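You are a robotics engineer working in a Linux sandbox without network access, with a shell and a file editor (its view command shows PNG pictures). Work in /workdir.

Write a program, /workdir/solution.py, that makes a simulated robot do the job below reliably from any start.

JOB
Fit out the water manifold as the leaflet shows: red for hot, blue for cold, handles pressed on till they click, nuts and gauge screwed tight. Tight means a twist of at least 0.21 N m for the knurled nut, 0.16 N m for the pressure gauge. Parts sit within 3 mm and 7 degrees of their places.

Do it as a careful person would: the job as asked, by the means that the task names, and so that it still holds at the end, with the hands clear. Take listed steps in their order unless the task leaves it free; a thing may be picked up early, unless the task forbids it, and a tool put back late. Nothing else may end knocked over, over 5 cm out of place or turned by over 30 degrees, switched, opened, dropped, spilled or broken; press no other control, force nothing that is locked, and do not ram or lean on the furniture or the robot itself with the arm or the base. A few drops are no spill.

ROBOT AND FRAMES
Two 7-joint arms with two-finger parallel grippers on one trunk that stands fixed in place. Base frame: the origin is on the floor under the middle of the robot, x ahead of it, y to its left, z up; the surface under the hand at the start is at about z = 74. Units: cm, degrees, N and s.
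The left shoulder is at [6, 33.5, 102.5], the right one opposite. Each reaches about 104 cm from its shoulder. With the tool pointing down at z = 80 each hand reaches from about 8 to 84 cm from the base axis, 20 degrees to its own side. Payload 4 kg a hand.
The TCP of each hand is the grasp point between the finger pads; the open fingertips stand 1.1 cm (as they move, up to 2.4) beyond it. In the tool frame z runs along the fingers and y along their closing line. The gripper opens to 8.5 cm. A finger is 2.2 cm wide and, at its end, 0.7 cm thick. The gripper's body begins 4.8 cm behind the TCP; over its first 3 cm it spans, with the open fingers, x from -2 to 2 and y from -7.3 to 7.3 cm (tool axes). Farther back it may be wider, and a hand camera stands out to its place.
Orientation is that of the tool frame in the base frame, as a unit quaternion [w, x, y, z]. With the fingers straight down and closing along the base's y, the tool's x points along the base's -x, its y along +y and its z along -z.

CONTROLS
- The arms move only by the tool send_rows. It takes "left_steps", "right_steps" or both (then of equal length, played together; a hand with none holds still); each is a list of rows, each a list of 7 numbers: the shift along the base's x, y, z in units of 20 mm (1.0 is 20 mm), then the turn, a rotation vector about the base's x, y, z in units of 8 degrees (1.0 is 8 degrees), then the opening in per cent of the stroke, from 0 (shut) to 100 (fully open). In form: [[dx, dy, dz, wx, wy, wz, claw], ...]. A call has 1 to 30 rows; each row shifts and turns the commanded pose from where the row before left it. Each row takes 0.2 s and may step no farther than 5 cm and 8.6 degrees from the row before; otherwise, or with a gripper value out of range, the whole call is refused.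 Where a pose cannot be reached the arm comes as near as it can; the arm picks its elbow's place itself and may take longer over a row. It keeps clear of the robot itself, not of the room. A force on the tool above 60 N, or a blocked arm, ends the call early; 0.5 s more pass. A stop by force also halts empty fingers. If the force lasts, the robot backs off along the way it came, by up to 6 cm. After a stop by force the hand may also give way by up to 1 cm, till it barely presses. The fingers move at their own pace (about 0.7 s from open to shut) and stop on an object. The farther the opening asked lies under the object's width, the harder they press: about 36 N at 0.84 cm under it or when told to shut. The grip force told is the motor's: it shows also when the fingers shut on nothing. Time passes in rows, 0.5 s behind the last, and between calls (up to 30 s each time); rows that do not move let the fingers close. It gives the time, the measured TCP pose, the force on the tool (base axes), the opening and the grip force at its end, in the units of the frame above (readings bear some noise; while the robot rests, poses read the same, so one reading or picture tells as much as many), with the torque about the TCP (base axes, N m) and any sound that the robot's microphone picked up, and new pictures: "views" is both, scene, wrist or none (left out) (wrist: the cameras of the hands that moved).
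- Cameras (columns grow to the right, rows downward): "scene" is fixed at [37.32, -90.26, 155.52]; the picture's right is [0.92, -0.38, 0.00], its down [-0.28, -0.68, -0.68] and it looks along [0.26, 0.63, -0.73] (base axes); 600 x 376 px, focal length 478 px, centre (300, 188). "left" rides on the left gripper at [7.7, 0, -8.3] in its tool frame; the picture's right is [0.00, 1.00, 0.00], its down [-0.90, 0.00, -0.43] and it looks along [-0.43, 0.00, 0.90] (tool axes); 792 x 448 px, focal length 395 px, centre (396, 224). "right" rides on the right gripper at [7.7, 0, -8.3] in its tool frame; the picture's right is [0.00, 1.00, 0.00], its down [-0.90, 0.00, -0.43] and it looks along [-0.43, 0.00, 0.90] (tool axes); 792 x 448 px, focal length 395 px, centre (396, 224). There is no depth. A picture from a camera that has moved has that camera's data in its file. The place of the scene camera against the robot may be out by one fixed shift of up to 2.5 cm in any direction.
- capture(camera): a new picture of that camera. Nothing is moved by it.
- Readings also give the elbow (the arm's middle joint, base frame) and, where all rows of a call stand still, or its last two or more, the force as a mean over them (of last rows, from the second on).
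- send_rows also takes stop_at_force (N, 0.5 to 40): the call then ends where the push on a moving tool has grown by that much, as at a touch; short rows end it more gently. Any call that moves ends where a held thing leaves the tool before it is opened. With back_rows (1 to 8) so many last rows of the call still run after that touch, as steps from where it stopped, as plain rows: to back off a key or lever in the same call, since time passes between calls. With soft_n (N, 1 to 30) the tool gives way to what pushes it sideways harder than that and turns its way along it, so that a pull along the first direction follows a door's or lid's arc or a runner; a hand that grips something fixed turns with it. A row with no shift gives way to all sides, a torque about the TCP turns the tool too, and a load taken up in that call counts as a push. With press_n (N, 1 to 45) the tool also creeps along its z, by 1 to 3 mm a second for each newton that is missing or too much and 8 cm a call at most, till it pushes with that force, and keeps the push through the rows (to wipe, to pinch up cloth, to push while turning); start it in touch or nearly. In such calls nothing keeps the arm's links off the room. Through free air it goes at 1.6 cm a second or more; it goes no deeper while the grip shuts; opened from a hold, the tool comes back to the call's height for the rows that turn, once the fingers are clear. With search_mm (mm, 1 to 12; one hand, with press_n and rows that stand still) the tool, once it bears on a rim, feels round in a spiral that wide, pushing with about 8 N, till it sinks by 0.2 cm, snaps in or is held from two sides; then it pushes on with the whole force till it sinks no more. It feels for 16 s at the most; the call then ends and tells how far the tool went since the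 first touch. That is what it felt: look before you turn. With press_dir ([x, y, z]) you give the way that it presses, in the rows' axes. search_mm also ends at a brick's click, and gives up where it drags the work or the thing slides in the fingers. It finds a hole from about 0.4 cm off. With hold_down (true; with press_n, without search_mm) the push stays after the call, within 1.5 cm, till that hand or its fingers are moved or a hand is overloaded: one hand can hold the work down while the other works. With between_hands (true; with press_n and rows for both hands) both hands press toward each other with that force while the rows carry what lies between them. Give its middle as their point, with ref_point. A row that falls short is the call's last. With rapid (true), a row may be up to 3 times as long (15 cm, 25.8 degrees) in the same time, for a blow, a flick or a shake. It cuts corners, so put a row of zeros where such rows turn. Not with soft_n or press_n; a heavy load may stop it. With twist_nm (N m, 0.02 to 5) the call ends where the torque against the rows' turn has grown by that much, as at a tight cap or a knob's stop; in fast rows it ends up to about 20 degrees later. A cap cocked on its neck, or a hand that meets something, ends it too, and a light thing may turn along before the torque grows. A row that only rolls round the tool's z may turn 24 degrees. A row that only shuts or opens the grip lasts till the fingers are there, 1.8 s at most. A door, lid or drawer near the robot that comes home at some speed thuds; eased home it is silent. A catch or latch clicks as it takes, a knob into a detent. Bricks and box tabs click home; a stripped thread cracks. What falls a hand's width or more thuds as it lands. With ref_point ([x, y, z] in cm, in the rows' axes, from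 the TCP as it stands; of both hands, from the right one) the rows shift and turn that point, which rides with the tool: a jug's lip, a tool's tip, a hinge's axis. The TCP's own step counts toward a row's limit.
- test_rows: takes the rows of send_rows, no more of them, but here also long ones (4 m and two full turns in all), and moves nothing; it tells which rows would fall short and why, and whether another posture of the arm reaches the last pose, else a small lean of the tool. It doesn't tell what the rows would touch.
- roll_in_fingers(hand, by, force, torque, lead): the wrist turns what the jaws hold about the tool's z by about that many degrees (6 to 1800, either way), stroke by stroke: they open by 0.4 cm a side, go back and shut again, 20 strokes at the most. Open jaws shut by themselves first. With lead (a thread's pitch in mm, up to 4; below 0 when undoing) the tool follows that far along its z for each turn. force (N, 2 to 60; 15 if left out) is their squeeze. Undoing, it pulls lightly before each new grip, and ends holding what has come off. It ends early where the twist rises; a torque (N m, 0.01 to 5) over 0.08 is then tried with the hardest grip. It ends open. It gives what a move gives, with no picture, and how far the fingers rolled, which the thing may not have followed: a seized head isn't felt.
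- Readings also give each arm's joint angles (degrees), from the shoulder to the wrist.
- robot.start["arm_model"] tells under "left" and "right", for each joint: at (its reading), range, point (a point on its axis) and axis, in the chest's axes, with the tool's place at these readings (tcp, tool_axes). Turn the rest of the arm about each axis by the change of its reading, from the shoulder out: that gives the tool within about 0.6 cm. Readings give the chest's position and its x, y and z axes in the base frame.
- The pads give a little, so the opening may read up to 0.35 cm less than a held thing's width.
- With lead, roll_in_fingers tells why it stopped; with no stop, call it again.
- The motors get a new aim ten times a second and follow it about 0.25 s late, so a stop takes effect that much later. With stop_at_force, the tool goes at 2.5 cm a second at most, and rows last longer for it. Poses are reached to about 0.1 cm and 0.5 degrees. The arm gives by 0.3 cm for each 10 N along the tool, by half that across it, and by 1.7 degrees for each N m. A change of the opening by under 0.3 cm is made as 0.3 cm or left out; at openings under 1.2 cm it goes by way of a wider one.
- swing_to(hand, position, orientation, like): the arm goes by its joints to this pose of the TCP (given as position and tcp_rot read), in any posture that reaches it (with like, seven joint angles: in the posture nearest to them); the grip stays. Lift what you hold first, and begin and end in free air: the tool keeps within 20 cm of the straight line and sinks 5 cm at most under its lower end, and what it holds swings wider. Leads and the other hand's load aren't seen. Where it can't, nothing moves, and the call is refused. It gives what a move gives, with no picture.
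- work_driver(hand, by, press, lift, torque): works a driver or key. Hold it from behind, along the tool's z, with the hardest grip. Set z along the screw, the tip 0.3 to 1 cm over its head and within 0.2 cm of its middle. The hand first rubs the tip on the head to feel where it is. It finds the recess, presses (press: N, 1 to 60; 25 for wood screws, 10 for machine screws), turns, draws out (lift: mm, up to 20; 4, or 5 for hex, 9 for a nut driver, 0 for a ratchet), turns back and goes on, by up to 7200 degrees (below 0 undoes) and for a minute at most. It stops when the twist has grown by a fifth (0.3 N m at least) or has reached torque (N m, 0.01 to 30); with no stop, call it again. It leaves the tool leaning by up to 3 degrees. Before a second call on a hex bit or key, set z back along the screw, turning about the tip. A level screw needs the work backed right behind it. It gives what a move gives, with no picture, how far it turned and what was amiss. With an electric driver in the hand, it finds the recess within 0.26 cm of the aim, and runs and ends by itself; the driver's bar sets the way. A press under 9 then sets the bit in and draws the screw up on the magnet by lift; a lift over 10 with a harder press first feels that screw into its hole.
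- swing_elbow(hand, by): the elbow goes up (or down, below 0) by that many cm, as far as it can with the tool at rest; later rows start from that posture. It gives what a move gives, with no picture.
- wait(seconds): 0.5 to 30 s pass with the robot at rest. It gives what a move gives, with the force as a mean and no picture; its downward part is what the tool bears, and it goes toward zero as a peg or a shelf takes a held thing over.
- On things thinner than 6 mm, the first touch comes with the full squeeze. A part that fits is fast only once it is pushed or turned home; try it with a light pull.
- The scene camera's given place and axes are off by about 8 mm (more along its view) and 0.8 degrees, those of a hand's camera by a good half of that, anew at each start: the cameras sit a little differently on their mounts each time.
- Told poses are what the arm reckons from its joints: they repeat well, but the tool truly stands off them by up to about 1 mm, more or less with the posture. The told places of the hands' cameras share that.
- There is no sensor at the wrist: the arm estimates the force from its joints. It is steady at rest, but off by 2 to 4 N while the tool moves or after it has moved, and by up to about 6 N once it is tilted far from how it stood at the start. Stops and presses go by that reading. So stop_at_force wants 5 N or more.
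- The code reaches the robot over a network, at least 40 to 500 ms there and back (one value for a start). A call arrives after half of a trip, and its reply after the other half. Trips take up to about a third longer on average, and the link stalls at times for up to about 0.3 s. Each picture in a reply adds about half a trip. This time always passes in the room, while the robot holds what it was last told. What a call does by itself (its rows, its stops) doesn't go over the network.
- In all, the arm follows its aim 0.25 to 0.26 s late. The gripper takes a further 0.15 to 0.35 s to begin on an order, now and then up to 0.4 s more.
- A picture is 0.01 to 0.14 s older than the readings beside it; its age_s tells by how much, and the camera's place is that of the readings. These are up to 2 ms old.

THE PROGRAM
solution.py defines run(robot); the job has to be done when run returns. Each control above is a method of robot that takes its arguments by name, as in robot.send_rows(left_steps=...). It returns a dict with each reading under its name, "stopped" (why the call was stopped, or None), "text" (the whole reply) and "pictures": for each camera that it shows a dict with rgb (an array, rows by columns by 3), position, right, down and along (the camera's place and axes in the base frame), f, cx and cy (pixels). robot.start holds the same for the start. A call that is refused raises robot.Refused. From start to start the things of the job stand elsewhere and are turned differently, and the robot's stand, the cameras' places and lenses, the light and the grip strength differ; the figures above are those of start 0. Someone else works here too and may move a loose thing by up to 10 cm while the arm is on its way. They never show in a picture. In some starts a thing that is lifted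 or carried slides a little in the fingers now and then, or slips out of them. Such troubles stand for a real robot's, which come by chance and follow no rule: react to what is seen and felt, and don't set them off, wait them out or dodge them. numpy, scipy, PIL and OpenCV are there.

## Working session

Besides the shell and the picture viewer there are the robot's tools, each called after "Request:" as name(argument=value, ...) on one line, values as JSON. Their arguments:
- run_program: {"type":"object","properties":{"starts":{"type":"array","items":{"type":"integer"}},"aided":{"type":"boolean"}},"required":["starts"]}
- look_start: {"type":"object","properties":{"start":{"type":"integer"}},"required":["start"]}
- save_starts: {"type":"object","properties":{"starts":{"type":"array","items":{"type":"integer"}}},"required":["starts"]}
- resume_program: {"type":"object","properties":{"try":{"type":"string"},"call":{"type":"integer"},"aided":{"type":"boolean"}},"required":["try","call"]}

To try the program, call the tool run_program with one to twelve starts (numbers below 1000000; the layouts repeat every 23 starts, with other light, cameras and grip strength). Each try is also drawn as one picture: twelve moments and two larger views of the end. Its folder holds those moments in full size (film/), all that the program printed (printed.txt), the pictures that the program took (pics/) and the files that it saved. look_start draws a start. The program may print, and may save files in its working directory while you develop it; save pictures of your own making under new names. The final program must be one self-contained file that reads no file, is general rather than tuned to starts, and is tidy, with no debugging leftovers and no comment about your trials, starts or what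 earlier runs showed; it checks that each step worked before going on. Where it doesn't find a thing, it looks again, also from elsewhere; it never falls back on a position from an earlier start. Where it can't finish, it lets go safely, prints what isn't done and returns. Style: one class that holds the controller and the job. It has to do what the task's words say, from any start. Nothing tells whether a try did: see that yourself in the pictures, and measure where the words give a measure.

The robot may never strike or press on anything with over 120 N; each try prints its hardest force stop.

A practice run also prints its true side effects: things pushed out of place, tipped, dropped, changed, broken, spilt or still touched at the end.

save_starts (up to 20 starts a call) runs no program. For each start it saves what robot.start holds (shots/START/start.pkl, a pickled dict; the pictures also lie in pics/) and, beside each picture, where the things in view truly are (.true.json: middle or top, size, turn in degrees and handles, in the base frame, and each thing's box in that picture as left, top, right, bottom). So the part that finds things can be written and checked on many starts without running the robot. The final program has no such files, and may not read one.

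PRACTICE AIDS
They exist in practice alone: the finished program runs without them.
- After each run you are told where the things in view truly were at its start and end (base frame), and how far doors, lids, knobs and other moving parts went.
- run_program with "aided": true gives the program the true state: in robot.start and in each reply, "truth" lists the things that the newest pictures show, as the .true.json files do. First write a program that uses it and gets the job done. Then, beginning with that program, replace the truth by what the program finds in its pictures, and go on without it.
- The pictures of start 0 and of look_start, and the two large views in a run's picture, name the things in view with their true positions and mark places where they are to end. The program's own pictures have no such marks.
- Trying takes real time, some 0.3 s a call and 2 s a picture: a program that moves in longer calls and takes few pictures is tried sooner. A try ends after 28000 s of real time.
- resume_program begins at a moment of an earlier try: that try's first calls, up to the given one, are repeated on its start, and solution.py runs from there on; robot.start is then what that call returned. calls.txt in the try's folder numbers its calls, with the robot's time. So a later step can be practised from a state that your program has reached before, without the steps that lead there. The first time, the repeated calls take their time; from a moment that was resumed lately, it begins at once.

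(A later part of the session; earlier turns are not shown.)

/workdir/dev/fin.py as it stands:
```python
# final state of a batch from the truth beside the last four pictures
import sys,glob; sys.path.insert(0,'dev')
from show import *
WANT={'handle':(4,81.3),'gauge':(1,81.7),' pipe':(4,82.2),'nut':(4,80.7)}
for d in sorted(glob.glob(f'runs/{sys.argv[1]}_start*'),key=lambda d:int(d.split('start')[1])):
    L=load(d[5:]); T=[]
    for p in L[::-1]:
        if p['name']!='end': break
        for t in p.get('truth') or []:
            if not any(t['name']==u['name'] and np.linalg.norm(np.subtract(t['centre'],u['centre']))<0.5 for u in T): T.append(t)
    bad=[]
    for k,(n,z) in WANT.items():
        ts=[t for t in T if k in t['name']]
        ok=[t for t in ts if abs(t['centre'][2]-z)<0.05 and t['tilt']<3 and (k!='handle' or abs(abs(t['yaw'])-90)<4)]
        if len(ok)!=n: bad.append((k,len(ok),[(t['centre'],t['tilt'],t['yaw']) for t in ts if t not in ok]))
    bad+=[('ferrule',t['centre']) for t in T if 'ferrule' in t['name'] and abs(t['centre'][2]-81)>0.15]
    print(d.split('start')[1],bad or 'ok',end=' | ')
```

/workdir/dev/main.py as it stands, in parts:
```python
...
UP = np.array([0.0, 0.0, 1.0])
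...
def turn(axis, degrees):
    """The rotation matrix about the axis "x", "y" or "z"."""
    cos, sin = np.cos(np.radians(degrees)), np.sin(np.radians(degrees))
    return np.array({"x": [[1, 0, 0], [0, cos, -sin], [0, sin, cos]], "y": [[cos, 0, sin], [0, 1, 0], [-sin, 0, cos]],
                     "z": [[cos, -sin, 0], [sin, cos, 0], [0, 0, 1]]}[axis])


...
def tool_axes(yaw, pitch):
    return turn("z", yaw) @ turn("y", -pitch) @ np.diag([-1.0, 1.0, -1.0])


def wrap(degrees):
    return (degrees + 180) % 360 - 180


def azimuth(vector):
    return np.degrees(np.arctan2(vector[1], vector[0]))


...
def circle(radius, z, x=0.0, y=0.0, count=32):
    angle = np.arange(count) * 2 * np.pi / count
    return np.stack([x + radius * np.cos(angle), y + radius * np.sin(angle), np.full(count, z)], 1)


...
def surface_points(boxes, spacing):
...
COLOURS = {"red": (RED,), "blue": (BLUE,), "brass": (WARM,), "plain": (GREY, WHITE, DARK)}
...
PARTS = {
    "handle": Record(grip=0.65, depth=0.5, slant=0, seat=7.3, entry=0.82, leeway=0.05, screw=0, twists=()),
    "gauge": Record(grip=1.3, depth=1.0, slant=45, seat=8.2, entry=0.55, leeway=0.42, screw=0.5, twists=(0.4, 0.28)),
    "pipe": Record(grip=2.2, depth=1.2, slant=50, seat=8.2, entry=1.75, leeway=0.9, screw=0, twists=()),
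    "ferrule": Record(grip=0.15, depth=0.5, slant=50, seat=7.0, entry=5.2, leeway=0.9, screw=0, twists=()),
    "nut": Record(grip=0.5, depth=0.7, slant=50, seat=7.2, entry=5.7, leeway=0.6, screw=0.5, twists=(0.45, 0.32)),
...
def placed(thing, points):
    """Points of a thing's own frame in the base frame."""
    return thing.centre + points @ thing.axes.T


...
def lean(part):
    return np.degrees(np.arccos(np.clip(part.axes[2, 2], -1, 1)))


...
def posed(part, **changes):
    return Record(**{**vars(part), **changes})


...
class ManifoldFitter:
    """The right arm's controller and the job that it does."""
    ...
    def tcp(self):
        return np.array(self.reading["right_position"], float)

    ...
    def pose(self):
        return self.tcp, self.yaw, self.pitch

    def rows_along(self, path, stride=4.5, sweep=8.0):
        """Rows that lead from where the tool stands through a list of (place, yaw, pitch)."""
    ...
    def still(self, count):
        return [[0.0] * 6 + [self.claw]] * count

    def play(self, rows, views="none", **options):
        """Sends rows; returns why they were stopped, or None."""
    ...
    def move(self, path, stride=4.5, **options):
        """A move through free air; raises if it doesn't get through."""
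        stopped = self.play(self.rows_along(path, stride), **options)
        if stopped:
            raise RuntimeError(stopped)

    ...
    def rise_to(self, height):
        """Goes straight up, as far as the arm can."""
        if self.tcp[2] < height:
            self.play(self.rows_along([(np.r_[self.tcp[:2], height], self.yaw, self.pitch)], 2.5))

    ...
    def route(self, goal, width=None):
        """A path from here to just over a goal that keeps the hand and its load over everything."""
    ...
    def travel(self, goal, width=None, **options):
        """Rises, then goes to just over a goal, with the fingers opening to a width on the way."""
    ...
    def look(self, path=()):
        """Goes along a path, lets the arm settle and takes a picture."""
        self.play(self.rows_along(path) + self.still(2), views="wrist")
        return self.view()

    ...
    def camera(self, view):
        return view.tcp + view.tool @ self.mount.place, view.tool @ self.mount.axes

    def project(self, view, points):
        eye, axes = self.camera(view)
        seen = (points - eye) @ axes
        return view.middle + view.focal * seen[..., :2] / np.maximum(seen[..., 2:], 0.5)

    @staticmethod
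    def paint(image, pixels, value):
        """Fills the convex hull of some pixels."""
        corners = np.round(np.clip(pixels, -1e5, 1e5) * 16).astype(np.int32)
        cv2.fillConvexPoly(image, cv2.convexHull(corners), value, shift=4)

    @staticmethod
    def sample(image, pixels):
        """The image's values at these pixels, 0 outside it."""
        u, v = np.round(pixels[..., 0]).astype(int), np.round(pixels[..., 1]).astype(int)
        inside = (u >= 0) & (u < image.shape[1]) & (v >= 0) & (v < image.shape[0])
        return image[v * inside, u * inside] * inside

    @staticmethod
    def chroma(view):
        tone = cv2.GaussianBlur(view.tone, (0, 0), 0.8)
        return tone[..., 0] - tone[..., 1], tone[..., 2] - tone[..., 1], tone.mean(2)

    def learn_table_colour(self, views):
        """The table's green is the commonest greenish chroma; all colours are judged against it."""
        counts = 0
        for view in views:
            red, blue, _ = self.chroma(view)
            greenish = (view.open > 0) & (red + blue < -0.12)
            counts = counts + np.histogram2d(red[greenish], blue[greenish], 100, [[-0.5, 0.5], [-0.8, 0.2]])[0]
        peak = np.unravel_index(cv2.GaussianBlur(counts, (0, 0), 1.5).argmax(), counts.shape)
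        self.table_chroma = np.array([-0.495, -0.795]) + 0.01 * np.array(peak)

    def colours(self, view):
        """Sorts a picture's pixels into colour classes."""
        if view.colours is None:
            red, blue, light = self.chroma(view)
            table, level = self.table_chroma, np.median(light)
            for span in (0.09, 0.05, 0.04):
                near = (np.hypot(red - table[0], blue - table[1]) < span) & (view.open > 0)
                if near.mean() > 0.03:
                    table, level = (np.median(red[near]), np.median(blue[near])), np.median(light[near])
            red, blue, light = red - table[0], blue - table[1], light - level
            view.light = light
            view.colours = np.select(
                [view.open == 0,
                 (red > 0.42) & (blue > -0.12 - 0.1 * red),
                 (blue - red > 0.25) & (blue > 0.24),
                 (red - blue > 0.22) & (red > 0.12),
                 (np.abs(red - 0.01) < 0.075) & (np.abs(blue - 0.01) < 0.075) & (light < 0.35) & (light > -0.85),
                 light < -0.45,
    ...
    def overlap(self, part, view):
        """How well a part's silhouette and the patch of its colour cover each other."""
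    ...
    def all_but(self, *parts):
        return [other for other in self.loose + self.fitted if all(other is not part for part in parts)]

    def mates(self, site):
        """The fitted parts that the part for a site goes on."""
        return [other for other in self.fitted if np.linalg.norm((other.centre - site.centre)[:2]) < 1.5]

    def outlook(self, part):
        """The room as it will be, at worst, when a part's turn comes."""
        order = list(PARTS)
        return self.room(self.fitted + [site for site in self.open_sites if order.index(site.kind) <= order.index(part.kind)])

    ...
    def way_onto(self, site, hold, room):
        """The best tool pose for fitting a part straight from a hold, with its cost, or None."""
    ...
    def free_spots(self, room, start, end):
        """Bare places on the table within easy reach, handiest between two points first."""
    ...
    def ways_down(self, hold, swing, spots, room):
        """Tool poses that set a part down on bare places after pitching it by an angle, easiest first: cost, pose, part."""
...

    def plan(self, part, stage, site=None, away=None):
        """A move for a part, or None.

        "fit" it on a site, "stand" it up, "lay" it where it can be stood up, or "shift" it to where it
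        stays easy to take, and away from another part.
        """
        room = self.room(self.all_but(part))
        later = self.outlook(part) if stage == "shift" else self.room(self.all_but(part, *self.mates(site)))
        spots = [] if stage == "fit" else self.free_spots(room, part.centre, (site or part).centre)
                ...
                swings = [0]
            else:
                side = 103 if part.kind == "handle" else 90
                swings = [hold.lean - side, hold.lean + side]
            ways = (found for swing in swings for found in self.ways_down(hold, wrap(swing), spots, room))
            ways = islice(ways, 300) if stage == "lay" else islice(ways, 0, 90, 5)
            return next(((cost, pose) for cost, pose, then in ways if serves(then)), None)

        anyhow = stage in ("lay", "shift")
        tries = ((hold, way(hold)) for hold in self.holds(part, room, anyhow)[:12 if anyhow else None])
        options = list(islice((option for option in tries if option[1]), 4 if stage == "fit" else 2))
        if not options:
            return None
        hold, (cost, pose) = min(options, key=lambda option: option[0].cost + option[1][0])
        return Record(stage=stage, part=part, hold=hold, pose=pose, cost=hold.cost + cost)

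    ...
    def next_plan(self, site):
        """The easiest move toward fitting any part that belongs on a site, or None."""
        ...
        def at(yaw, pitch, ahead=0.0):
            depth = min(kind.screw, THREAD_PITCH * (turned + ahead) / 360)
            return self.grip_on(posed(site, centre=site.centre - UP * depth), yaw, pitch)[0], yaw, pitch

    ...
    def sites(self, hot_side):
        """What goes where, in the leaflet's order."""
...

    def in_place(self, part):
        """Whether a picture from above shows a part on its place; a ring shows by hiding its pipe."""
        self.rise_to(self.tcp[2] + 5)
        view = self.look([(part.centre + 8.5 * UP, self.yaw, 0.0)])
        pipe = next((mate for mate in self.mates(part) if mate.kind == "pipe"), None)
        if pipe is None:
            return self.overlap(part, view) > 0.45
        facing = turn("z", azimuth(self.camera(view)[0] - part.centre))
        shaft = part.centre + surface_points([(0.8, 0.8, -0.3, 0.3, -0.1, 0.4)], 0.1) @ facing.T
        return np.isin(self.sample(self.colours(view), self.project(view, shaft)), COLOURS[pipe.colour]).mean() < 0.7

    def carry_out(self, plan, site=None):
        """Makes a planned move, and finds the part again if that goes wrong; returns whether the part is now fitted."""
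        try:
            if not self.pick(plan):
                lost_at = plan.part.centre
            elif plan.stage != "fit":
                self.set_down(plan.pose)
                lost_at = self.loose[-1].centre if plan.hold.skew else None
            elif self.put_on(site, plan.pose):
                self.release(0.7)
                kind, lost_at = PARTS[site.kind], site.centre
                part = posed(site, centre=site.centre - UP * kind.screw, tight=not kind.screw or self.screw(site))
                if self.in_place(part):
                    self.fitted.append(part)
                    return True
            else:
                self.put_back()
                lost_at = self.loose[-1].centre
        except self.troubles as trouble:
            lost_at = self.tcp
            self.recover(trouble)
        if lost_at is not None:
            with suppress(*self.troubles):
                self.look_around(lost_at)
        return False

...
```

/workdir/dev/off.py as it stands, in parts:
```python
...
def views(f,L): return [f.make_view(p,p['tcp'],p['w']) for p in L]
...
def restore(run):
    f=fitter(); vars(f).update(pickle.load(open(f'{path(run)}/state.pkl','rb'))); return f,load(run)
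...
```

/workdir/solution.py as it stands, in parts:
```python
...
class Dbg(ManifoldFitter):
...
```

View /workdir/tmp/v.png

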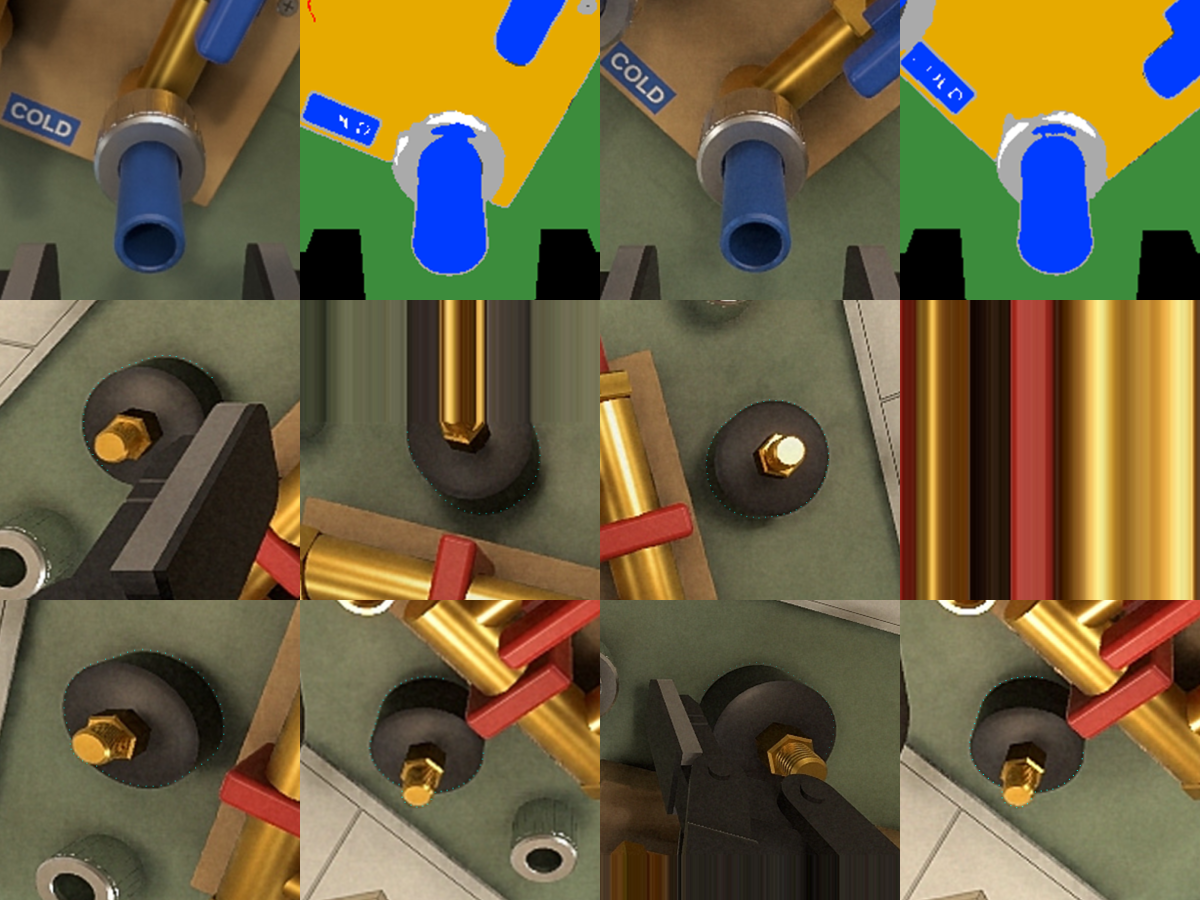

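```bash
cd /workdir; python - <<'E'
s=open('dev/main.py').read()
def rep(a,b,n=1):
    global s
    assert s.count(a)==n,(a,s.count(a))
    s=s.replace(a,b)
old=s[s.index("    def plan(self, part, stage"):s.index("        anyhow = stage in (")]
new='''    @staticmethod
    def swings(hold):
        """The pitches that turn a part in this hold upright or, if it is upside down, onto its side."""
        if hold.lean is None:
            return []
        if lean(hold.part) < 115:
            return [hold.lean]
        sides = (90, -90) if hold.part.kind != "handle" else (103, -103) if hold.width > 2 else ()
        return [wrap(hold.lean + side) for side in sides]

    def plan(self, part, stage, site=None, away=None):
        """A move for a part, or None.

        "fit" it on a site, "stand" it up, "lay" it where it can be stood up, or "shift" it to where it
        stays easy to take, and away from another part.
        """
        room = self.room(self.all_but(part))
        later = self.outlook(part) if stage == "shift" else self.room(self.all_but(part, *self.mates(site)))
        spots = [] if stage == "fit" else self.free_spots(room, part.centre, (site or part).centre)
        spots = [spot for spot in spots if away is None or np.linalg.norm(spot - away.centre) > 13]

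        def serves(then):
            if stage == "shift":
                return any(hold.cost < 1.5 for hold in self.holds(then, later))
            holds = [hold for hold in self.holds(then, room) if hold.cost < 5]
            if lean(then) < 10:
                return any(self.way_onto(site, hold, later) for hold in holds[:12])
            return any(any(self.ways_down(hold, swing, spots, room)) for hold in holds for swing in self.swings(hold))

        def way(hold):
            if stage == "fit":
                return self.way_onto(site, hold, later)
            swings = [0] if stage != "stand" else [] if part.kind == "pipe" else self.swings(hold)
            ways = (found for swing in swings for found in self.ways_down(hold, swing, spots, room))
            ways = islice(ways, 300) if stage == "lay" else islice(ways, 0, 90, 5)
            return next(((cost, pose) for cost, pose, then in ways if serves(then)), None)

'''
s=s.replace(old,new)
old=s[s.index("    def in_place(self, part):"):s.index("    def carry_out(self")]
new='''    def evidence(self, part, view):
        """How clearly a picture shows a part on its place: a nut by its steel top, a ferrule by hiding its pipe."""
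        if part.kind == "nut":
            points, colours = placed(part, circle(1.3, 1.2)), COLOURS["plain"]
        elif part.kind == "ferrule":
            facing = turn("z", azimuth(self.camera(view)[0] - part.centre))
            points = part.centre + surface_points([(0.8, 0.8, -0.3, 0.3, -0.3, 0.3)], 0.1) @ facing.T
            colours = COLOURS["plain"] + COLOURS["brass"]
        else:
            return self.overlap(part, view)
        return np.isin(self.sample(self.colours(view), self.project(view, points)), colours).mean()

    def in_place(self, part):
        """Lifts the hand off a part that it has just fitted, and checks by a picture that the part is there."""
        self.rise_to(self.tcp[2] + 5)
        return self.evidence(part, self.look([(part.centre + 8.5 * UP, self.yaw, 0.0)])) > 0.25

'''
s=s.replace(old,new)
open('dev/main.py','w').write(s)
E
cat > tmp/d1.py <<'E'
exec(open('dev/off.py').read())
f,L=at('022_start243',45)
site=f.open_sites[0]
for k in range(5):
    t=time.time(); pl=f.next_plan(site); print(pl.stage,pl.part.kind,pl.hold.pose,pl.hold.width,pl.hold.lean,pl.pose,round(time.time()-t,1))
    if pl.stage=='fit': break
    sw=tool_axes(*pl.pose[1:])@tool_axes(*pl.hold.pose[1:]).T
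    q=posed(pl.hold.part,centre=pl.pose[0]+sw@(pl.hold.part.centre-pl.hold.pose[0]),axes=sw@pl.hold.part.axes)
    f.loose=[p for p in f.loose if p is not pl.part]+[q]
E
python tmp/d1.py; cat > tmp/d2.py <<'E'
exec(open('dev/off.py').read())
out={}
for run in sorted(glob.glob('runs/022_*')):
    f,L=restore(run[5:]); S=f.sites(1)
    for i,p in enumerate(L):
        if p['name']!='in_place': continue
        f.fitted=p['fitted']; v=views(f,[p])[0]
        S=[posed(s,centre=s.centre-UP*PARTS[s.kind].screw) for s in f.sites(1) if not any(u.kind==s.kind and np.linalg.norm(u.centre-s.centre)<1 for u in p['fitted'])]
        S=[s for s in S if np.linalg.norm((s.centre-v.tcp)[:2])<2]
        out.setdefault(S[0].kind,[]).append(f.evidence(S[0],v))
        if len(S)>1: out.setdefault('no '+S[1].kind,[]).append(f.evidence(S[1],v))
for k,v in out.items(): print(k,np.sort(v)[[0,1,2,len(v)//2,-3,-2,-1]])
E
python tmp/d2.py
```

```text
lay gauge (array([74.93, -9.63, 76.35]), np.float64(180.0), -8) 4.995239185307392 -179.99999730061774 (array([ 62.6 , -41.75,  76.35]), np.float64(180.0), -8) 1.6
stand gauge (array([ 62.7 , -42.1 ,  76.48]), np.float64(119.99999999999997), 32) 4.998811178237065 -179.99999820833915 (array([ 63.97, -47.43,  76.9 ]), np.float64(260.0), np.float64(-57.99999820833915)) 0.7
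fit gauge (array([ 64.36, -45.23,  77.25]), np.float64(80.00000208256225), -45) 4.998811105541937 90.0 (array([ 68.22, -19.28,  84.25]), np.float64(105.00110536396156), np.float64(45.0)) 0.0
handle [0.83 0.84 0.84 0.88 0.92 0.92 0.93]
gauge [0.86 0.87 0.87 0.88 0.88 0.89 0.89]
pipe [0.88 0.89 0.89 0.92 0.94 0.94 0.95]
no ferrule [0.   0.   0.   0.   0.06 0.08 0.18]
ferrule [0.88 0.9  0.9  1.   1.   1.   1.  ]
no nut [0.   0.   0.   0.03 0.12 0.12 0.22]
nut [0.62 0.62 0.66 0.75 0.78 0.78 0.78]
```

```bash
cd /workdir; sed -i 's/self.yaw, 0.0)\])) > 0.25/self.yaw, 0.0)])) > 0.4/' dev/main.py; cat > dev/d3.py <<'E'

RNG=np.random.default_rng()
def _travel(s,goal,width=None,**o):
    if s.held and RNG.random()<DROP and getattr(s,'drops',0)<MAXDROP and not getattr(s.held,'dropped',0):
        s.drops=getattr(s,'drops',0)+1
        path=s.route(goal,width)
        if path[0][0][2]>s.tcp[2]+0.3: s.move(path[:1],stride=2.5)
        rows=s.rows_along(path[1:])+s.still(4); k=int(RNG.integers(0,len(rows)-3)); c=min(100,(s.held.width+0.8)/0.0852)
        kind=s.held.kind; s.held=None
        s.play(rows[:k]+[r[:6]+[c] for r in rows[k:k+4]]); s.claw=c
        raise RuntimeError('TESTDROP '+kind)
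    return ManifoldFitter.travel(s,goal,width,**o)
Dbg.travel=_travel
_screw=Dbg.screw
Dbg.screw=lambda s,site: True if site.kind=='nut' else _screw(s,site)
DROP,MAXDROP=0.25,6
E
cat dev/main.py dev/d2.py dev/d3.py > solution.py; sed -i "s/'gauge':(1,81.7),//" dev/fin.py; sed -i "s/abs(t\['centre'\]\[2\]-z)<0.05 and t\['tilt'\]<3/(abs(t['centre'][2]-z)<0.05 or k=='nut' and len(sys.argv)>2 and abs(t['centre'][2]-81)<.35) and (t['tilt']<3 or k==' pipe' and t['tilt']>177)/" dev/fin.py
```

```text
(no output)
```

Request:
run_program(starts=[242,244,245,246,247,249,250,251,252,257,261,266], aided=true)

```text
start 242: the simulator could not run this start; take another

start 244: the program ran to its end; ended at 1886 s after 692 calls; force stops 0; side effects: pex pipe2 on the floor; picture: runs/023_start244/film.png
truly, at the start (base frame, cm): red pipe middle [50.5, 3.7, 78.1], turned -90.0 degrees; ferrule middle [58.6, -41.0, 74.5], turned -17.0 degrees; red pipe middle [60.5, 3.7, 78.1], turned -90.0 degrees; ferrule middle [54.3, -54.8, 74.5], turned -40.0 degrees; blue pipe middle [65.5, 3.7, 78.1], turned -90.0 degrees; ferrule middle [50.6, -50.3, 74.5], turned -150.0 degrees; blue pipe middle [55.5, 3.7, 78.1], turned -90.0 degrees; ferrule middle [47.4, -21.3, 74.5], turned 44.0 degrees; knurled nut middle [50.8, -28.9, 75.2], turned 7.0 degrees; red valve handle middle [72.8, -47.6, 74.8], turned 150.0 degrees; knurled nut middle [53.8, -3.0, 75.2], turned -22.0 degrees; red valve handle middle [52.2, -44.6, 74.8], turned -146.0 degrees; knurled nut middle [46.1, -2.6, 75.2], turned 69.0 degrees; blue valve handle middle [37.5, -46.2, 74.8], turned -27.0 degrees; knurled nut middle [43.9, 5.0, 75.2], turned -152.0 degrees; blue valve handle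 middle [88.0, -48.8, 74.8], turned -121.0 degrees
truly, at the end (base frame, cm): 
Not done: the red handle at [ 63.4 -19.3  81.3]
Not done: the blue handle at [ 63.4 -34.3  81.3]
Not done: the blue pipe at [ 57.5 -34.3  82.2]
Not done: the brass ferrule at [ 57.5 -34.3  81. ]
Not done: the plain nut at [ 57.5 -34.3  81.2]

start 245: the program ran to its end; ended at 1520 s after 651 calls; force stops 0; side effects: none; picture: runs/023_start245/film.png
truly, at the start (base frame, cm): red pipe middle [50.5, 8.7, 78.1], turned -90.0 degrees; ferrule middle [76.7, -43.7, 74.5], turned -132.0 degrees; red pipe middle [60.5, 8.7, 78.1], turned -90.0 degrees; ferrule middle [49.3, -22.3, 74.5], turned -115.0 degrees; blue pipe middle [65.5, 8.7, 78.1], turned -90.0 degrees; ferrule middle [41.2, -33.1, 74.5], turned -105.0 degrees; blue pipe middle [55.5, 8.7, 78.1], turned -90.0 degrees; ferrule middle [58.6, -41.6, 74.5], turned -35.0 degrees; knurled nut middle [80.3, 10.7, 75.2], turned -170.0 degrees; red valve handle middle [43.9, -40.5, 74.8], turned -109.0 degrees; knurled nut middle [75.4, 1.7, 75.2], turned -93.0 degrees; red valve handle middle [75.4, -28.5, 74.8], turned 93.0 degrees; knurled nut middle [53.6, 1.8, 75.2], turned -96.0 degrees; blue valve handle middle [47.0, -48.8, 74.8], turned 96.0 degrees; knurled nut middle [64.5, 14.1, 75.2], turned 172.0 degrees; blue valve handle middle [64.1, -46.1, 74.8], turned 84.0 degrees
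truly, at the end (base frame, cm): red pipe middle [57.5, -7.7, 82.2], turned -135.0 degrees; ferrule middle [57.6, -29.3, 81.0], turned -131.0 degrees; red pipe middle [57.5, -14.3, 82.2], turned -89.0 degrees; ferrule middle [57.6, -14.2, 81.0], turned 155.0 degrees; blue pipe middle [57.5, -22.7, 82.2], turned -138.0 degrees; ferrule middle [57.5, -22.7, 81.0], turned -104.0 degrees; blue pipe middle [57.5, -29.3, 82.2], turned 140.0 degrees; ferrule middle [57.5, -7.7, 81.0], turned -80.0 degrees; knurled nut middle [57.5, -29.3, 81.2], turned -160.0 degrees; red valve handle middle [63.3, -7.7, 81.3], turned 90.0 degrees; knurled nut middle [57.5, -14.3, 81.2], turned -107.0 degrees; red valve handle middle [63.6, -5.3, 77.0], turned -91.0 degrees; knurled nut middle [57.5, -7.7, 81.2], turned -63.0 degrees; blue valve handle middle [63.3, -29.3, 81.3], turned 90.0 degrees; knurled nut middle [57.5, -22.7, 81.2], turned 65.0 degrees; blue valve handle middle [63.3, -22.7, 81.3], turned -90.0 degrees
Not done: the red handle at [ 63.3 -14.3  81.3]

start 246: the program ran to its end; ended at 1252 s after 577 calls; force stops 0; side effects: none; picture: runs/023_start246/film.png
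truly, at the start (base frame, cm): red pipe middle [50.5, 3.7, 78.1], turned -90.0 degrees; ferrule middle [76.3, -35.7, 74.5], turned 67.0 degrees; red pipe middle [60.5, 3.7, 78.1], turned -90.0 degrees; ferrule middle [41.3, -21.7, 74.5], turned -18.0 degrees; blue pipe middle [65.5, 3.7, 78.1], turned -90.0 degrees; ferrule middle [40.6, -31.7, 74.5], turned -162.0 degrees; blue pipe middle [55.5, 3.7, 78.1], turned -90.0 degrees; ferrule middle [36.6, -36.3, 74.5], turned -131.0 degrees; knurled nut middle [75.1, -15.7, 75.2], turned -3.0 degrees; red valve handle middle [54.1, -40.3, 74.8], turned -159.0 degrees; knurled nut middle [48.6, -24.5, 75.2], turned -134.0 degrees; red valve handle middle [75.7, -44.1, 74.8], turned -100.0 degrees; knurled nut middle [85.8, 5.7, 75.2], turned -50.0 degrees; blue valve handle middle [48.2, -31.2, 74.8], turned 160.0 degrees; knurled nut middle [33.1, -3.3, 75.2], turned 51.0 degrees; blue valve handle middle [60.8, -49.3, 74.8], turned 13.0 degrees
truly, at the end (base frame, cm): red pipe middle [57.6, -19.3, 82.2], turned -90.0 degrees; ferrule middle [57.6, -27.7, 81.0], turned 68.0 degrees; red pipe middle [57.5, -12.7, 82.2], turned -75.0 degrees; ferrule middle [57.6, -19.3, 81.0], turned -18.0 degrees; blue pipe middle [57.5, -34.3, 82.2], turned -88.0 degrees; ferrule middle [57.6, -12.7, 81.0], turned -162.0 degrees; blue pipe middle [57.5, -27.7, 82.2], turned -90.0 degrees; knurled nut middle [57.5, -19.3, 81.2], turned -164.0 degrees; red valve handle middle [63.3, -19.3, 81.3], turned 90.0 degrees; knurled nut middle [57.5, -34.3, 81.2], turned -85.0 degrees; blue valve handle middle [63.3, -34.3, 81.3], turned -90.0 degrees; blue valve handle middle [63.3, -27.7, 81.3], turned -90.0 degrees; pressure gauge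 middle [77.8, -24.4, 76.5], turned -81.0 degrees; leg socket middle [50.5, 65.8, 75.8], turned -90.0 degrees; leg socket middle [50.5, 74.6, 75.8], turned -90.0 degrees; leg socket middle [59.3, 65.8, 75.8], turned -90.0 degrees
Not done: the plain gauge at [ 68.  -23.5  82.2]

start 247: the program ran to its end; ended at 1187 s after 575 calls; force stops 0; side effects: none; picture: runs/023_start247/film.png
truly, at the start (base frame, cm): red pipe middle [55.5, 8.7, 78.1], turned -90.0 degrees; ferrule middle [52.5, -27.4, 74.5], turned -6.0 degrees; red pipe middle [65.5, 8.7, 78.1], turned -90.0 degrees; ferrule middle [75.3, -38.2, 74.5], turned -101.0 degrees; blue pipe middle [70.5, 8.7, 78.1], turned -90.0 degrees; ferrule middle [60.7, -48.2, 74.5], turned -133.0 degrees; blue pipe middle [60.5, 8.7, 78.1], turned -90.0 degrees; ferrule middle [52.5, -42.4, 74.5], turned 40.0 degrees; knurled nut middle [49.2, -7.8, 75.2], turned -101.0 degrees; red valve handle middle [73.5, -47.1, 74.8], turned 119.0 degrees; knurled nut middle [39.8, -8.5, 75.2], turned -96.0 degrees; red valve handle middle [79.1, -19.4, 74.8], turned 112.0 degrees; knurled nut middle [68.3, 0.9, 75.2], turned 148.0 degrees; blue valve handle middle [49.0, -33.3, 74.8], turned 76.0 degrees; knurled nut middle [63.0, 14.5, 75.2], turned -147.0 degrees; blue valve handle middle [81.3, -45.5, 74.8], turned 176.0 degrees
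truly, at the end (base frame, cm): red pipe middle [62.5, -14.3, 82.2], turned -35.0 degrees; ferrule middle [62.6, -22.7, 81.0], turned -8.0 degrees; red pipe middle [62.5, -7.7, 82.2], turned -136.0 degrees; ferrule middle [62.5, -29.3, 81.0], turned -71.0 degrees; blue pipe middle [62.5, -29.3, 82.2], turned -128.0 degrees; blue pipe middle [62.5, -22.7, 82.2], turned -77.0 degrees; knurled nut middle [62.5, -7.7, 81.2], turned -70.0 degrees; red valve handle middle [68.3, -7.7, 81.3], turned -90.0 degrees; knurled nut middle [62.5, -14.3, 81.2], turned -90.0 degrees; knurled nut middle [62.5, -22.7, 81.2], turned 118.0 degrees; blue valve handle middle [68.3, -22.7, 81.3], turned -90.0 degrees; knurled nut middle [62.5, -29.3, 81.2], turned 150.0 degrees; blue valve handle middle [68.3, -29.3, 81.3], turned -90.0 degrees; pressure gauge middle [73.0, -18.5, 81.7], turned 153.0 degrees; locking pin middle [54.5, 33.4, 76.7], turned -90.0 degrees

start 249: the program ran to its end; ended at 4334 s after 1699 calls; force stops 0; side effects: none; picture: runs/023_start249/film.png
truly, at the start (base frame, cm): red pipe middle [55.5, 3.7, 78.1], turned -90.0 degrees; ferrule middle [39.7, -37.3, 74.5], turned 155.0 degrees; red pipe middle [65.5, 3.7, 78.1], turned -90.0 degrees; ferrule middle [70.7, -53.4, 74.5], turned 63.0 degrees; blue pipe middle [70.5, 3.7, 78.1], turned -90.0 degrees; ferrule middle [51.1, -41.1, 74.5], turned 85.0 degrees; blue pipe middle [60.5, 3.7, 78.1], turned -90.0 degrees; ferrule middle [50.3, -33.7, 74.5], turned 136.0 degrees; knurled nut middle [44.1, -20.6, 75.2], turned 124.0 degrees; red valve handle middle [59.7, -46.4, 74.8], turned -166.0 degrees; knurled nut middle [84.9, 10.4, 75.2], turned -125.0 degrees; red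 valve handle middle [74.1, -44.0, 74.8], turned 46.0 degrees; knurled nut middle [48.4, -28.3, 75.2], turned 102.0 degrees; blue valve handle middle [52.0, -20.0, 74.8], turned 115.0 degrees; knurled nut middle [81.4, -31.5, 75.2], turned 153.0 degrees; blue valve handle middle [81.0, -40.1, 74.8], turned -29.0 degrees
truly, at the end (base frame, cm): red pipe middle [62.5, -12.7, 82.2], turned -135.0 degrees; red pipe middle [62.5, -19.3, 82.2], turned -94.0 degrees; blue pipe middle [62.6, -34.2, 82.2], turned 173.0 degrees; blue pipe middle [62.6, -27.7, 82.2], turned -90.0 degrees; ferrule middle [62.6, -27.7, 81.0], turned -157.0 degrees; knurled nut middle [50.7, -34.1, 75.2], turned -19.0 degrees; red valve handle middle [68.3, -12.7, 81.3], turned 90.0 degrees; knurled nut middle [62.5, -27.7, 81.2], turned -135.0 degrees; red valve handle middle [68.3, -19.3, 81.3], turned -90.0 degrees; knurled nut middle [62.5, -12.7, 81.2], turned 132.0 degrees; blue valve handle middle [68.3, -27.7, 81.3], turned -90.0 degrees; knurled nut middle [62.5, -19.3, 81.2], turned 168.0 degrees; blue valve handle middle [68.3, -34.3, 81.3], turned 90.0 degrees; pressure gauge middle [73.0, -23.5, 81.7], turned 13.0 degrees
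Not done: the plain nut at [ 62.5 -34.4  81.2]

start 250: the program ran to its end; ended at 4254 s after 1689 calls; force stops 0; side effects: none; picture: runs/023_start250/film.png
truly, at the start (base frame, cm): red pipe middle [50.5, 3.7, 78.1], turned -90.0 degrees; ferrule middle [65.2, -56.2, 74.5], turned 9.0 degrees; red pipe middle [60.5, 3.7, 78.1], turned -90.0 degrees; ferrule middle [42.6, -33.3, 74.5], turned 104.0 degrees; blue pipe middle [65.5, 3.7, 78.1], turned -90.0 degrees; ferrule middle [80.7, -49.2, 74.5], turned -98.0 degrees; blue pipe middle [55.5, 3.7, 78.1], turned -90.0 degrees; ferrule middle [45.9, -49.7, 74.5], turned 91.0 degrees; knurled nut middle [38.8, 3.2, 75.2], turned -66.0 degrees; red valve handle middle [51.5, -17.2, 74.8], turned -151.0 degrees; knurled nut middle [49.0, -32.5, 75.2], turned -81.0 degrees; red valve handle middle [73.3, -41.3, 74.8], turned -149.0 degrees; knurled nut middle [67.5, 10.0, 75.2], turned -107.0 degrees; blue valve handle middle [57.4, -48.8, 74.8], turned -177.0 degrees; knurled nut middle [76.5, -24.2, 75.2], turned -98.0 degrees; blue valve handle middle [46.6, -39.4, 74.8], turned 157.0 degrees
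truly, at the end (base frame, cm): red pipe middle [57.5, -12.7, 82.2], turned -135.0 degrees; red pipe middle [57.5, -19.3, 82.2], turned -87.0 degrees; blue pipe middle [57.5, -27.8, 82.2], turned 155.0 degrees; blue pipe middle [57.5, -34.3, 82.2], turned -163.0 degrees; red valve handle middle [63.3, -19.3, 81.3], turned 90.0 degrees; knurled nut middle [45.8, -20.0, 75.2], turned -51.0 degrees; knurled nut middle [57.6, -27.8, 81.7], turned 18.0 degrees; pressure gauge middle [68.0, -23.5, 81.7], turned -94.0 degrees; locking pin middle [49.5, 28.4, 76.7], turned -90.0 degrees
Not done: the brass ferrule at [ 57.5 -34.3  81. ]
Not done: the plain nut at [ 57.5 -27.7  81.2]
Not done: the plain nut at [ 57.5 -34.3  81.2]

start 251: the program ran to its end; ended at 1062 s after 484 calls; force stops 1, the hardest at 60 N; side effects: none; picture: runs/023_start251/film.png
truly, at the start (base frame, cm): red pipe middle [50.5, 13.7, 78.1], turned -90.0 degrees; ferrule middle [46.1, -21.9, 74.5], turned 102.0 degrees; red pipe middle [60.5, 13.7, 78.1], turned -90.0 degrees; ferrule middle [59.5, -34.7, 74.5], turned -147.0 degrees; blue pipe middle [65.5, 13.7, 78.1], turned -90.0 degrees; ferrule middle [50.5, -39.0, 74.5], turned 5.0 degrees; blue pipe middle [55.5, 13.7, 78.1], turned -90.0 degrees; ferrule middle [75.8, -26.6, 74.5], turned -110.0 degrees; knurled nut middle [46.7, -3.1, 75.2], turned 33.0 degrees; red valve handle middle [30.3, -25.5, 74.8], turned 122.0 degrees; knurled nut middle [46.7, 4.0, 75.2], turned -179.0 degrees; red valve handle middle [66.2, -39.2, 74.8], turned -39.0 degrees; knurled nut middle [75.3, -2.3, 75.2], turned -149.0 degrees; blue valve handle middle [39.5, -32.7, 74.8], turned 93.0 degrees; knurled nut middle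 [74.6, -11.1, 75.2], turned 58.0 degrees; blue valve handle middle [56.6, -40.8, 74.8], turned -78.0 degrees
truly, at the end (base frame, cm): red pipe middle [58.8, -4.8, 76.6], turned -92.0 degrees; red pipe middle [57.5, -2.7, 82.2], turned -164.0 degrees; blue pipe middle [57.6, -24.3, 82.2], turned -167.0 degrees; blue pipe middle [57.5, -17.7, 82.2], turned -75.0 degrees; ferrule middle [75.8, -26.6, 74.5], turned -110.0 degrees; knurled nut middle [57.5, -17.7, 81.2], turned 31.0 degrees; knurled nut middle [57.5, -2.7, 81.2], turned 179.0 degrees; knurled nut middle [75.3, -2.3, 75.2], turned -149.0 degrees; blue valve handle middle [63.3, -24.3, 81.3], turned -90.0 degrees; knurled nut middle [57.5, -24.3, 81.2], turned 74.0 degrees; blue valve handle middle [63.3, -17.7, 81.3], turned -90.0 degrees; pressure gauge middle [68.0, -13.5, 81.7], turned -43.0 degrees; locking pin middle [49.5, 38.4, 76.7], turned -90.0 degrees; locking pin middle [49.5, 33.8, 76.7], turned -90.0 degrees; locking pin middle [49.5, 29.2, 76.7], turned -90.0 degrees; cabinet floor middle [61.9, 56.0, 74.9], turned -90.0 degrees
Not done: the red pipe at [57.4 -9.3 82.2]
Not done: the brass ferrule at [57.4 -9.3 81. ]
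Not done: the plain nut at [57.4 -9.3 81.2]

start 252: the program ran to its end; ended at 1469 s after 617 calls; force stops 0; side effects: none; picture: runs/023_start252/film.png
truly, at the start (base frame, cm): red pipe middle [50.5, 8.7, 78.1], turned -90.0 degrees; ferrule middle [75.6, -16.0, 74.5], turned -74.0 degrees; red pipe middle [60.5, 8.7, 78.1], turned -90.0 degrees; ferrule middle [76.5, -22.7, 74.5], turned -38.0 degrees; blue pipe middle [65.5, 8.7, 78.1], turned -90.0 degrees; ferrule middle [51.9, -41.0, 74.5], turned 107.0 degrees; blue pipe middle [55.5, 8.7, 78.1], turned -90.0 degrees; ferrule middle [45.4, -23.8, 74.5], turned -170.0 degrees; knurled nut middle [42.5, -9.7, 75.2], turned 144.0 degrees; red valve handle middle [88.2, -43.7, 74.8], turned 101.0 degrees; knurled nut middle [78.7, 13.2, 75.2], turned 78.0 degrees; red valve handle middle [61.8, -43.7, 74.8], turned -104.0 degrees; knurled nut middle [33.1, -3.4, 75.2], turned -68.0 degrees; blue valve handle middle [47.1, -32.4, 74.8], turned -164.0 degrees; knurled nut middle [39.5, -18.7, 75.2], turned -89.0 degrees; blue valve handle middle [57.9, -49.8, 74.8], turned 22.0 degrees
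truly, at the end (base frame, cm): 
Not done: the red handle at [ 63.3 -14.3  81.3]

start 257: the program ran to its end; ended at 1105 s after 546 calls; force stops 0; side effects: none; picture: runs/023_start257/film.png
truly, at the start (base frame, cm): red pipe middle [50.5, 3.7, 78.1], turned -90.0 degrees; ferrule middle [54.2, -42.8, 74.5], turned 14.0 degrees; red pipe middle [60.5, 3.7, 78.1], turned -90.0 degrees; ferrule middle [66.5, -48.7, 74.5], turned -165.0 degrees; blue pipe middle [65.5, 3.7, 78.1], turned -90.0 degrees; ferrule middle [47.1, -22.2, 74.5], turned 3.0 degrees; blue pipe middle [55.5, 3.7, 78.1], turned -90.0 degrees; ferrule middle [48.1, -36.6, 74.5], turned -66.0 degrees; knurled nut middle [42.4, -16.7, 75.2], turned -22.0 degrees; red valve handle middle [60.8, -42.7, 74.8], turned 102.0 degrees; knurled nut middle [74.8, -3.8, 75.2], turned -38.0 degrees; red valve handle middle [74.3, -40.7, 74.8], turned -63.0 degrees; knurled nut middle [61.7, 10.1, 75.2], turned 172.0 degrees; blue valve handle middle [79.2, -52.1, 74.8], turned 90.0 degrees; knurled nut middle [46.9, -27.1, 75.2], turned 159.0 degrees; blue valve handle middle [40.2, -40.5, 74.8], turned -135.0 degrees
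truly, at the end (base frame, cm): red pipe middle [57.5, -12.7, 82.2], turned -134.0 degrees; red pipe middle [57.5, -19.3, 82.2], turned -92.0 degrees; blue pipe middle [57.5, -34.3, 82.2], turned -90.0 degrees; blue pipe middle [57.5, -27.7, 82.2], turned -172.0 degrees; knurled nut middle [57.5, -19.3, 81.2], turned -24.0 degrees; red valve handle middle [63.3, -12.7, 81.3], turned -90.0 degrees; knurled nut middle [57.5, -34.3, 81.2], turned -7.0 degrees; red valve handle middle [63.3, -19.3, 81.3], turned -90.0 degrees; knurled nut middle [57.5, -27.7, 81.2], turned 96.0 degrees; blue valve handle middle [63.3, -34.3, 81.3], turned -90.0 degrees; knurled nut middle [57.5, -12.7, 81.2], turned 157.0 degrees; blue valve handle middle [63.3, -27.7, 81.3], turned 90.0 degrees; pressure gauge middle [68.0, -23.5, 81.7], turned -109.0 degrees; leg socket middle [50.5, 65.8, 75.8], turned -90.0 degrees; leg socket middle [50.5, 74.6, 75.8], turned -90.0 degrees; leg socket middle [59.3, 65.8, 75.8], turned -90.0 degrees

start 261: the program ran to its end; ended at 1310 s after 581 calls; force stops 0; side effects: none; picture: runs/023_start261/film.png
truly, at the start (base frame, cm): red pipe middle [60.5, -1.3, 78.1], turned -90.0 degrees; ferrule middle [74.3, -52.4, 74.5], turned -3.0 degrees; red pipe middle [70.5, -1.3, 78.1], turned -90.0 degrees; ferrule middle [55.4, -48.7, 74.5], turned -49.0 degrees; blue pipe middle [75.5, -1.3, 78.1], turned -90.0 degrees; ferrule middle [81.9, -46.2, 74.5], turned 95.0 degrees; blue pipe middle [65.5, -1.3, 78.1], turned -90.0 degrees; ferrule middle [68.3, -60.9, 74.5], turned 134.0 degrees; knurled nut middle [58.3, -10.9, 75.2], turned -62.0 degrees; red valve handle middle [42.1, -51.1, 74.8], turned -73.0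 degrees; knurled nut middle [66.6, -8.4, 75.2], turned 70.0 degrees; red valve handle middle [65.8, -48.4, 74.8], turned -167.0 degrees; knurled nut middle [53.0, 1.8, 75.2], turned 35.0 degrees; blue valve handle middle [61.8, -41.9, 74.8], turned -127.0 degrees; knurled nut middle [57.0, -16.8, 75.2], turned 114.0 degrees; blue valve handle middle [56.0, -27.4, 74.8], turned 107.0 degrees
truly, at the end (base frame, cm): red pipe middle [67.5, -17.7, 82.2], turned -136.0 degrees; red pipe middle [67.6, -24.3, 82.2], turned -91.0 degrees; blue pipe middle [67.5, -39.3, 82.2], turned -106.0 degrees; ferrule middle [67.6, -39.3, 81.0], turned 125.0 degrees; blue pipe middle [67.5, -32.7, 82.2], turned -91.0 degrees; knurled nut middle [67.5, -24.3, 81.2], turned -62.0 degrees; knurled nut middle [67.5, -17.7, 81.2], turned 100.0 degrees; red valve handle middle [73.3, -17.7, 81.3], turned 90.0 degrees; knurled nut middle [67.5, -32.7, 81.2], turned 31.0 degrees; blue valve handle middle [73.3, -39.3, 81.3], turned 90.0 degrees; knurled nut middle [67.5, -39.3, 81.2], turned 55.0 degrees; blue valve handle middle [73.3, -32.7, 81.3], turned -90.0 degrees; pressure gauge middle [78.0, -28.5, 81.7], turned 9.0 degrees
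Not done: the red handle at [ 73.3 -24.3  81.3]

start 266: the program ran to its end; ended at 1150 s after 520 calls; force stops 0; side effects: none; picture: runs/023_start266/film.png
truly, at the start (base frame, cm): red pipe middle [50.5, 8.7, 78.1], turned -90.0 degrees; ferrule middle [49.6, -13.8, 74.5], turned 163.0 degrees; red pipe middle [60.5, 8.7, 78.1], turned -90.0 degrees; ferrule middle [72.6, -36.6, 74.5], turned -156.0 degrees; blue pipe middle [65.5, 8.7, 78.1], turned -90.0 degrees; ferrule middle [81.8, -43.0, 74.5], turned -63.0 degrees; blue pipe middle [55.5, 8.7, 78.1], turned -90.0 degrees; ferrule middle [75.9, -28.1, 74.5], turned -7.0 degrees; knurled nut middle [43.8, 10.1, 75.2], turned 31.0 degrees; red valve handle middle [47.5, -37.0, 74.8], turned 79.0 degrees; knurled nut middle [48.3, -4.7, 75.2], turned 141.0 degrees; red valve handle middle [71.3, -42.3, 74.8], turned 59.0 degrees; knurled nut middle [75.0, -1.3, 75.2], turned -31.0 degrees; blue valve handle middle [47.6, -22.1, 74.8], turned 37.0 degrees; knurled nut middle [76.2, 7.0, 75.2], turned 177.0 degrees; blue valve handle middle [58.7, -37.0, 74.8], turned 176.0 degrees
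truly, at the end (base frame, cm): red pipe middle [57.6, -7.7, 82.2], turned -135.0 degrees; ferrule middle [57.6, -7.7, 81.0], turned 74.0 degrees; red pipe middle [57.5, -14.3, 82.2], turned 179.0 degrees; ferrule middle [57.6, -22.7, 81.0], turned -126.0 degrees; blue pipe middle [57.5, -29.4, 82.2], turned -122.0 degrees; ferrule middle [57.5, -29.3, 81.0], turned -159.0 degrees; blue pipe middle [57.5, -22.7, 82.2], turned -88.0 degrees; ferrule middle [57.5, -14.3, 81.0], turned -53.0 degrees; knurled nut middle [57.5, -7.7, 81.2], turned 61.0 degrees; red valve handle middle [63.3, -7.7, 81.3], turned -90.0 degrees; knurled nut middle [57.5, -14.3, 81.2], turned 142.0 degrees; red valve handle middle [63.3, -14.3, 81.3], turned -90.0 degrees; knurled nut middle [57.5, -22.7, 81.2], turned -90.0 degrees; blue valve handle middle [63.3, -22.7, 81.3], turned -90.0 degrees; knurled nut middle [57.5, -29.3, 81.2], turned 119.0 degrees; blue valve handle middle [63.3, -29.3, 81.3], turned -90.0 degrees
```

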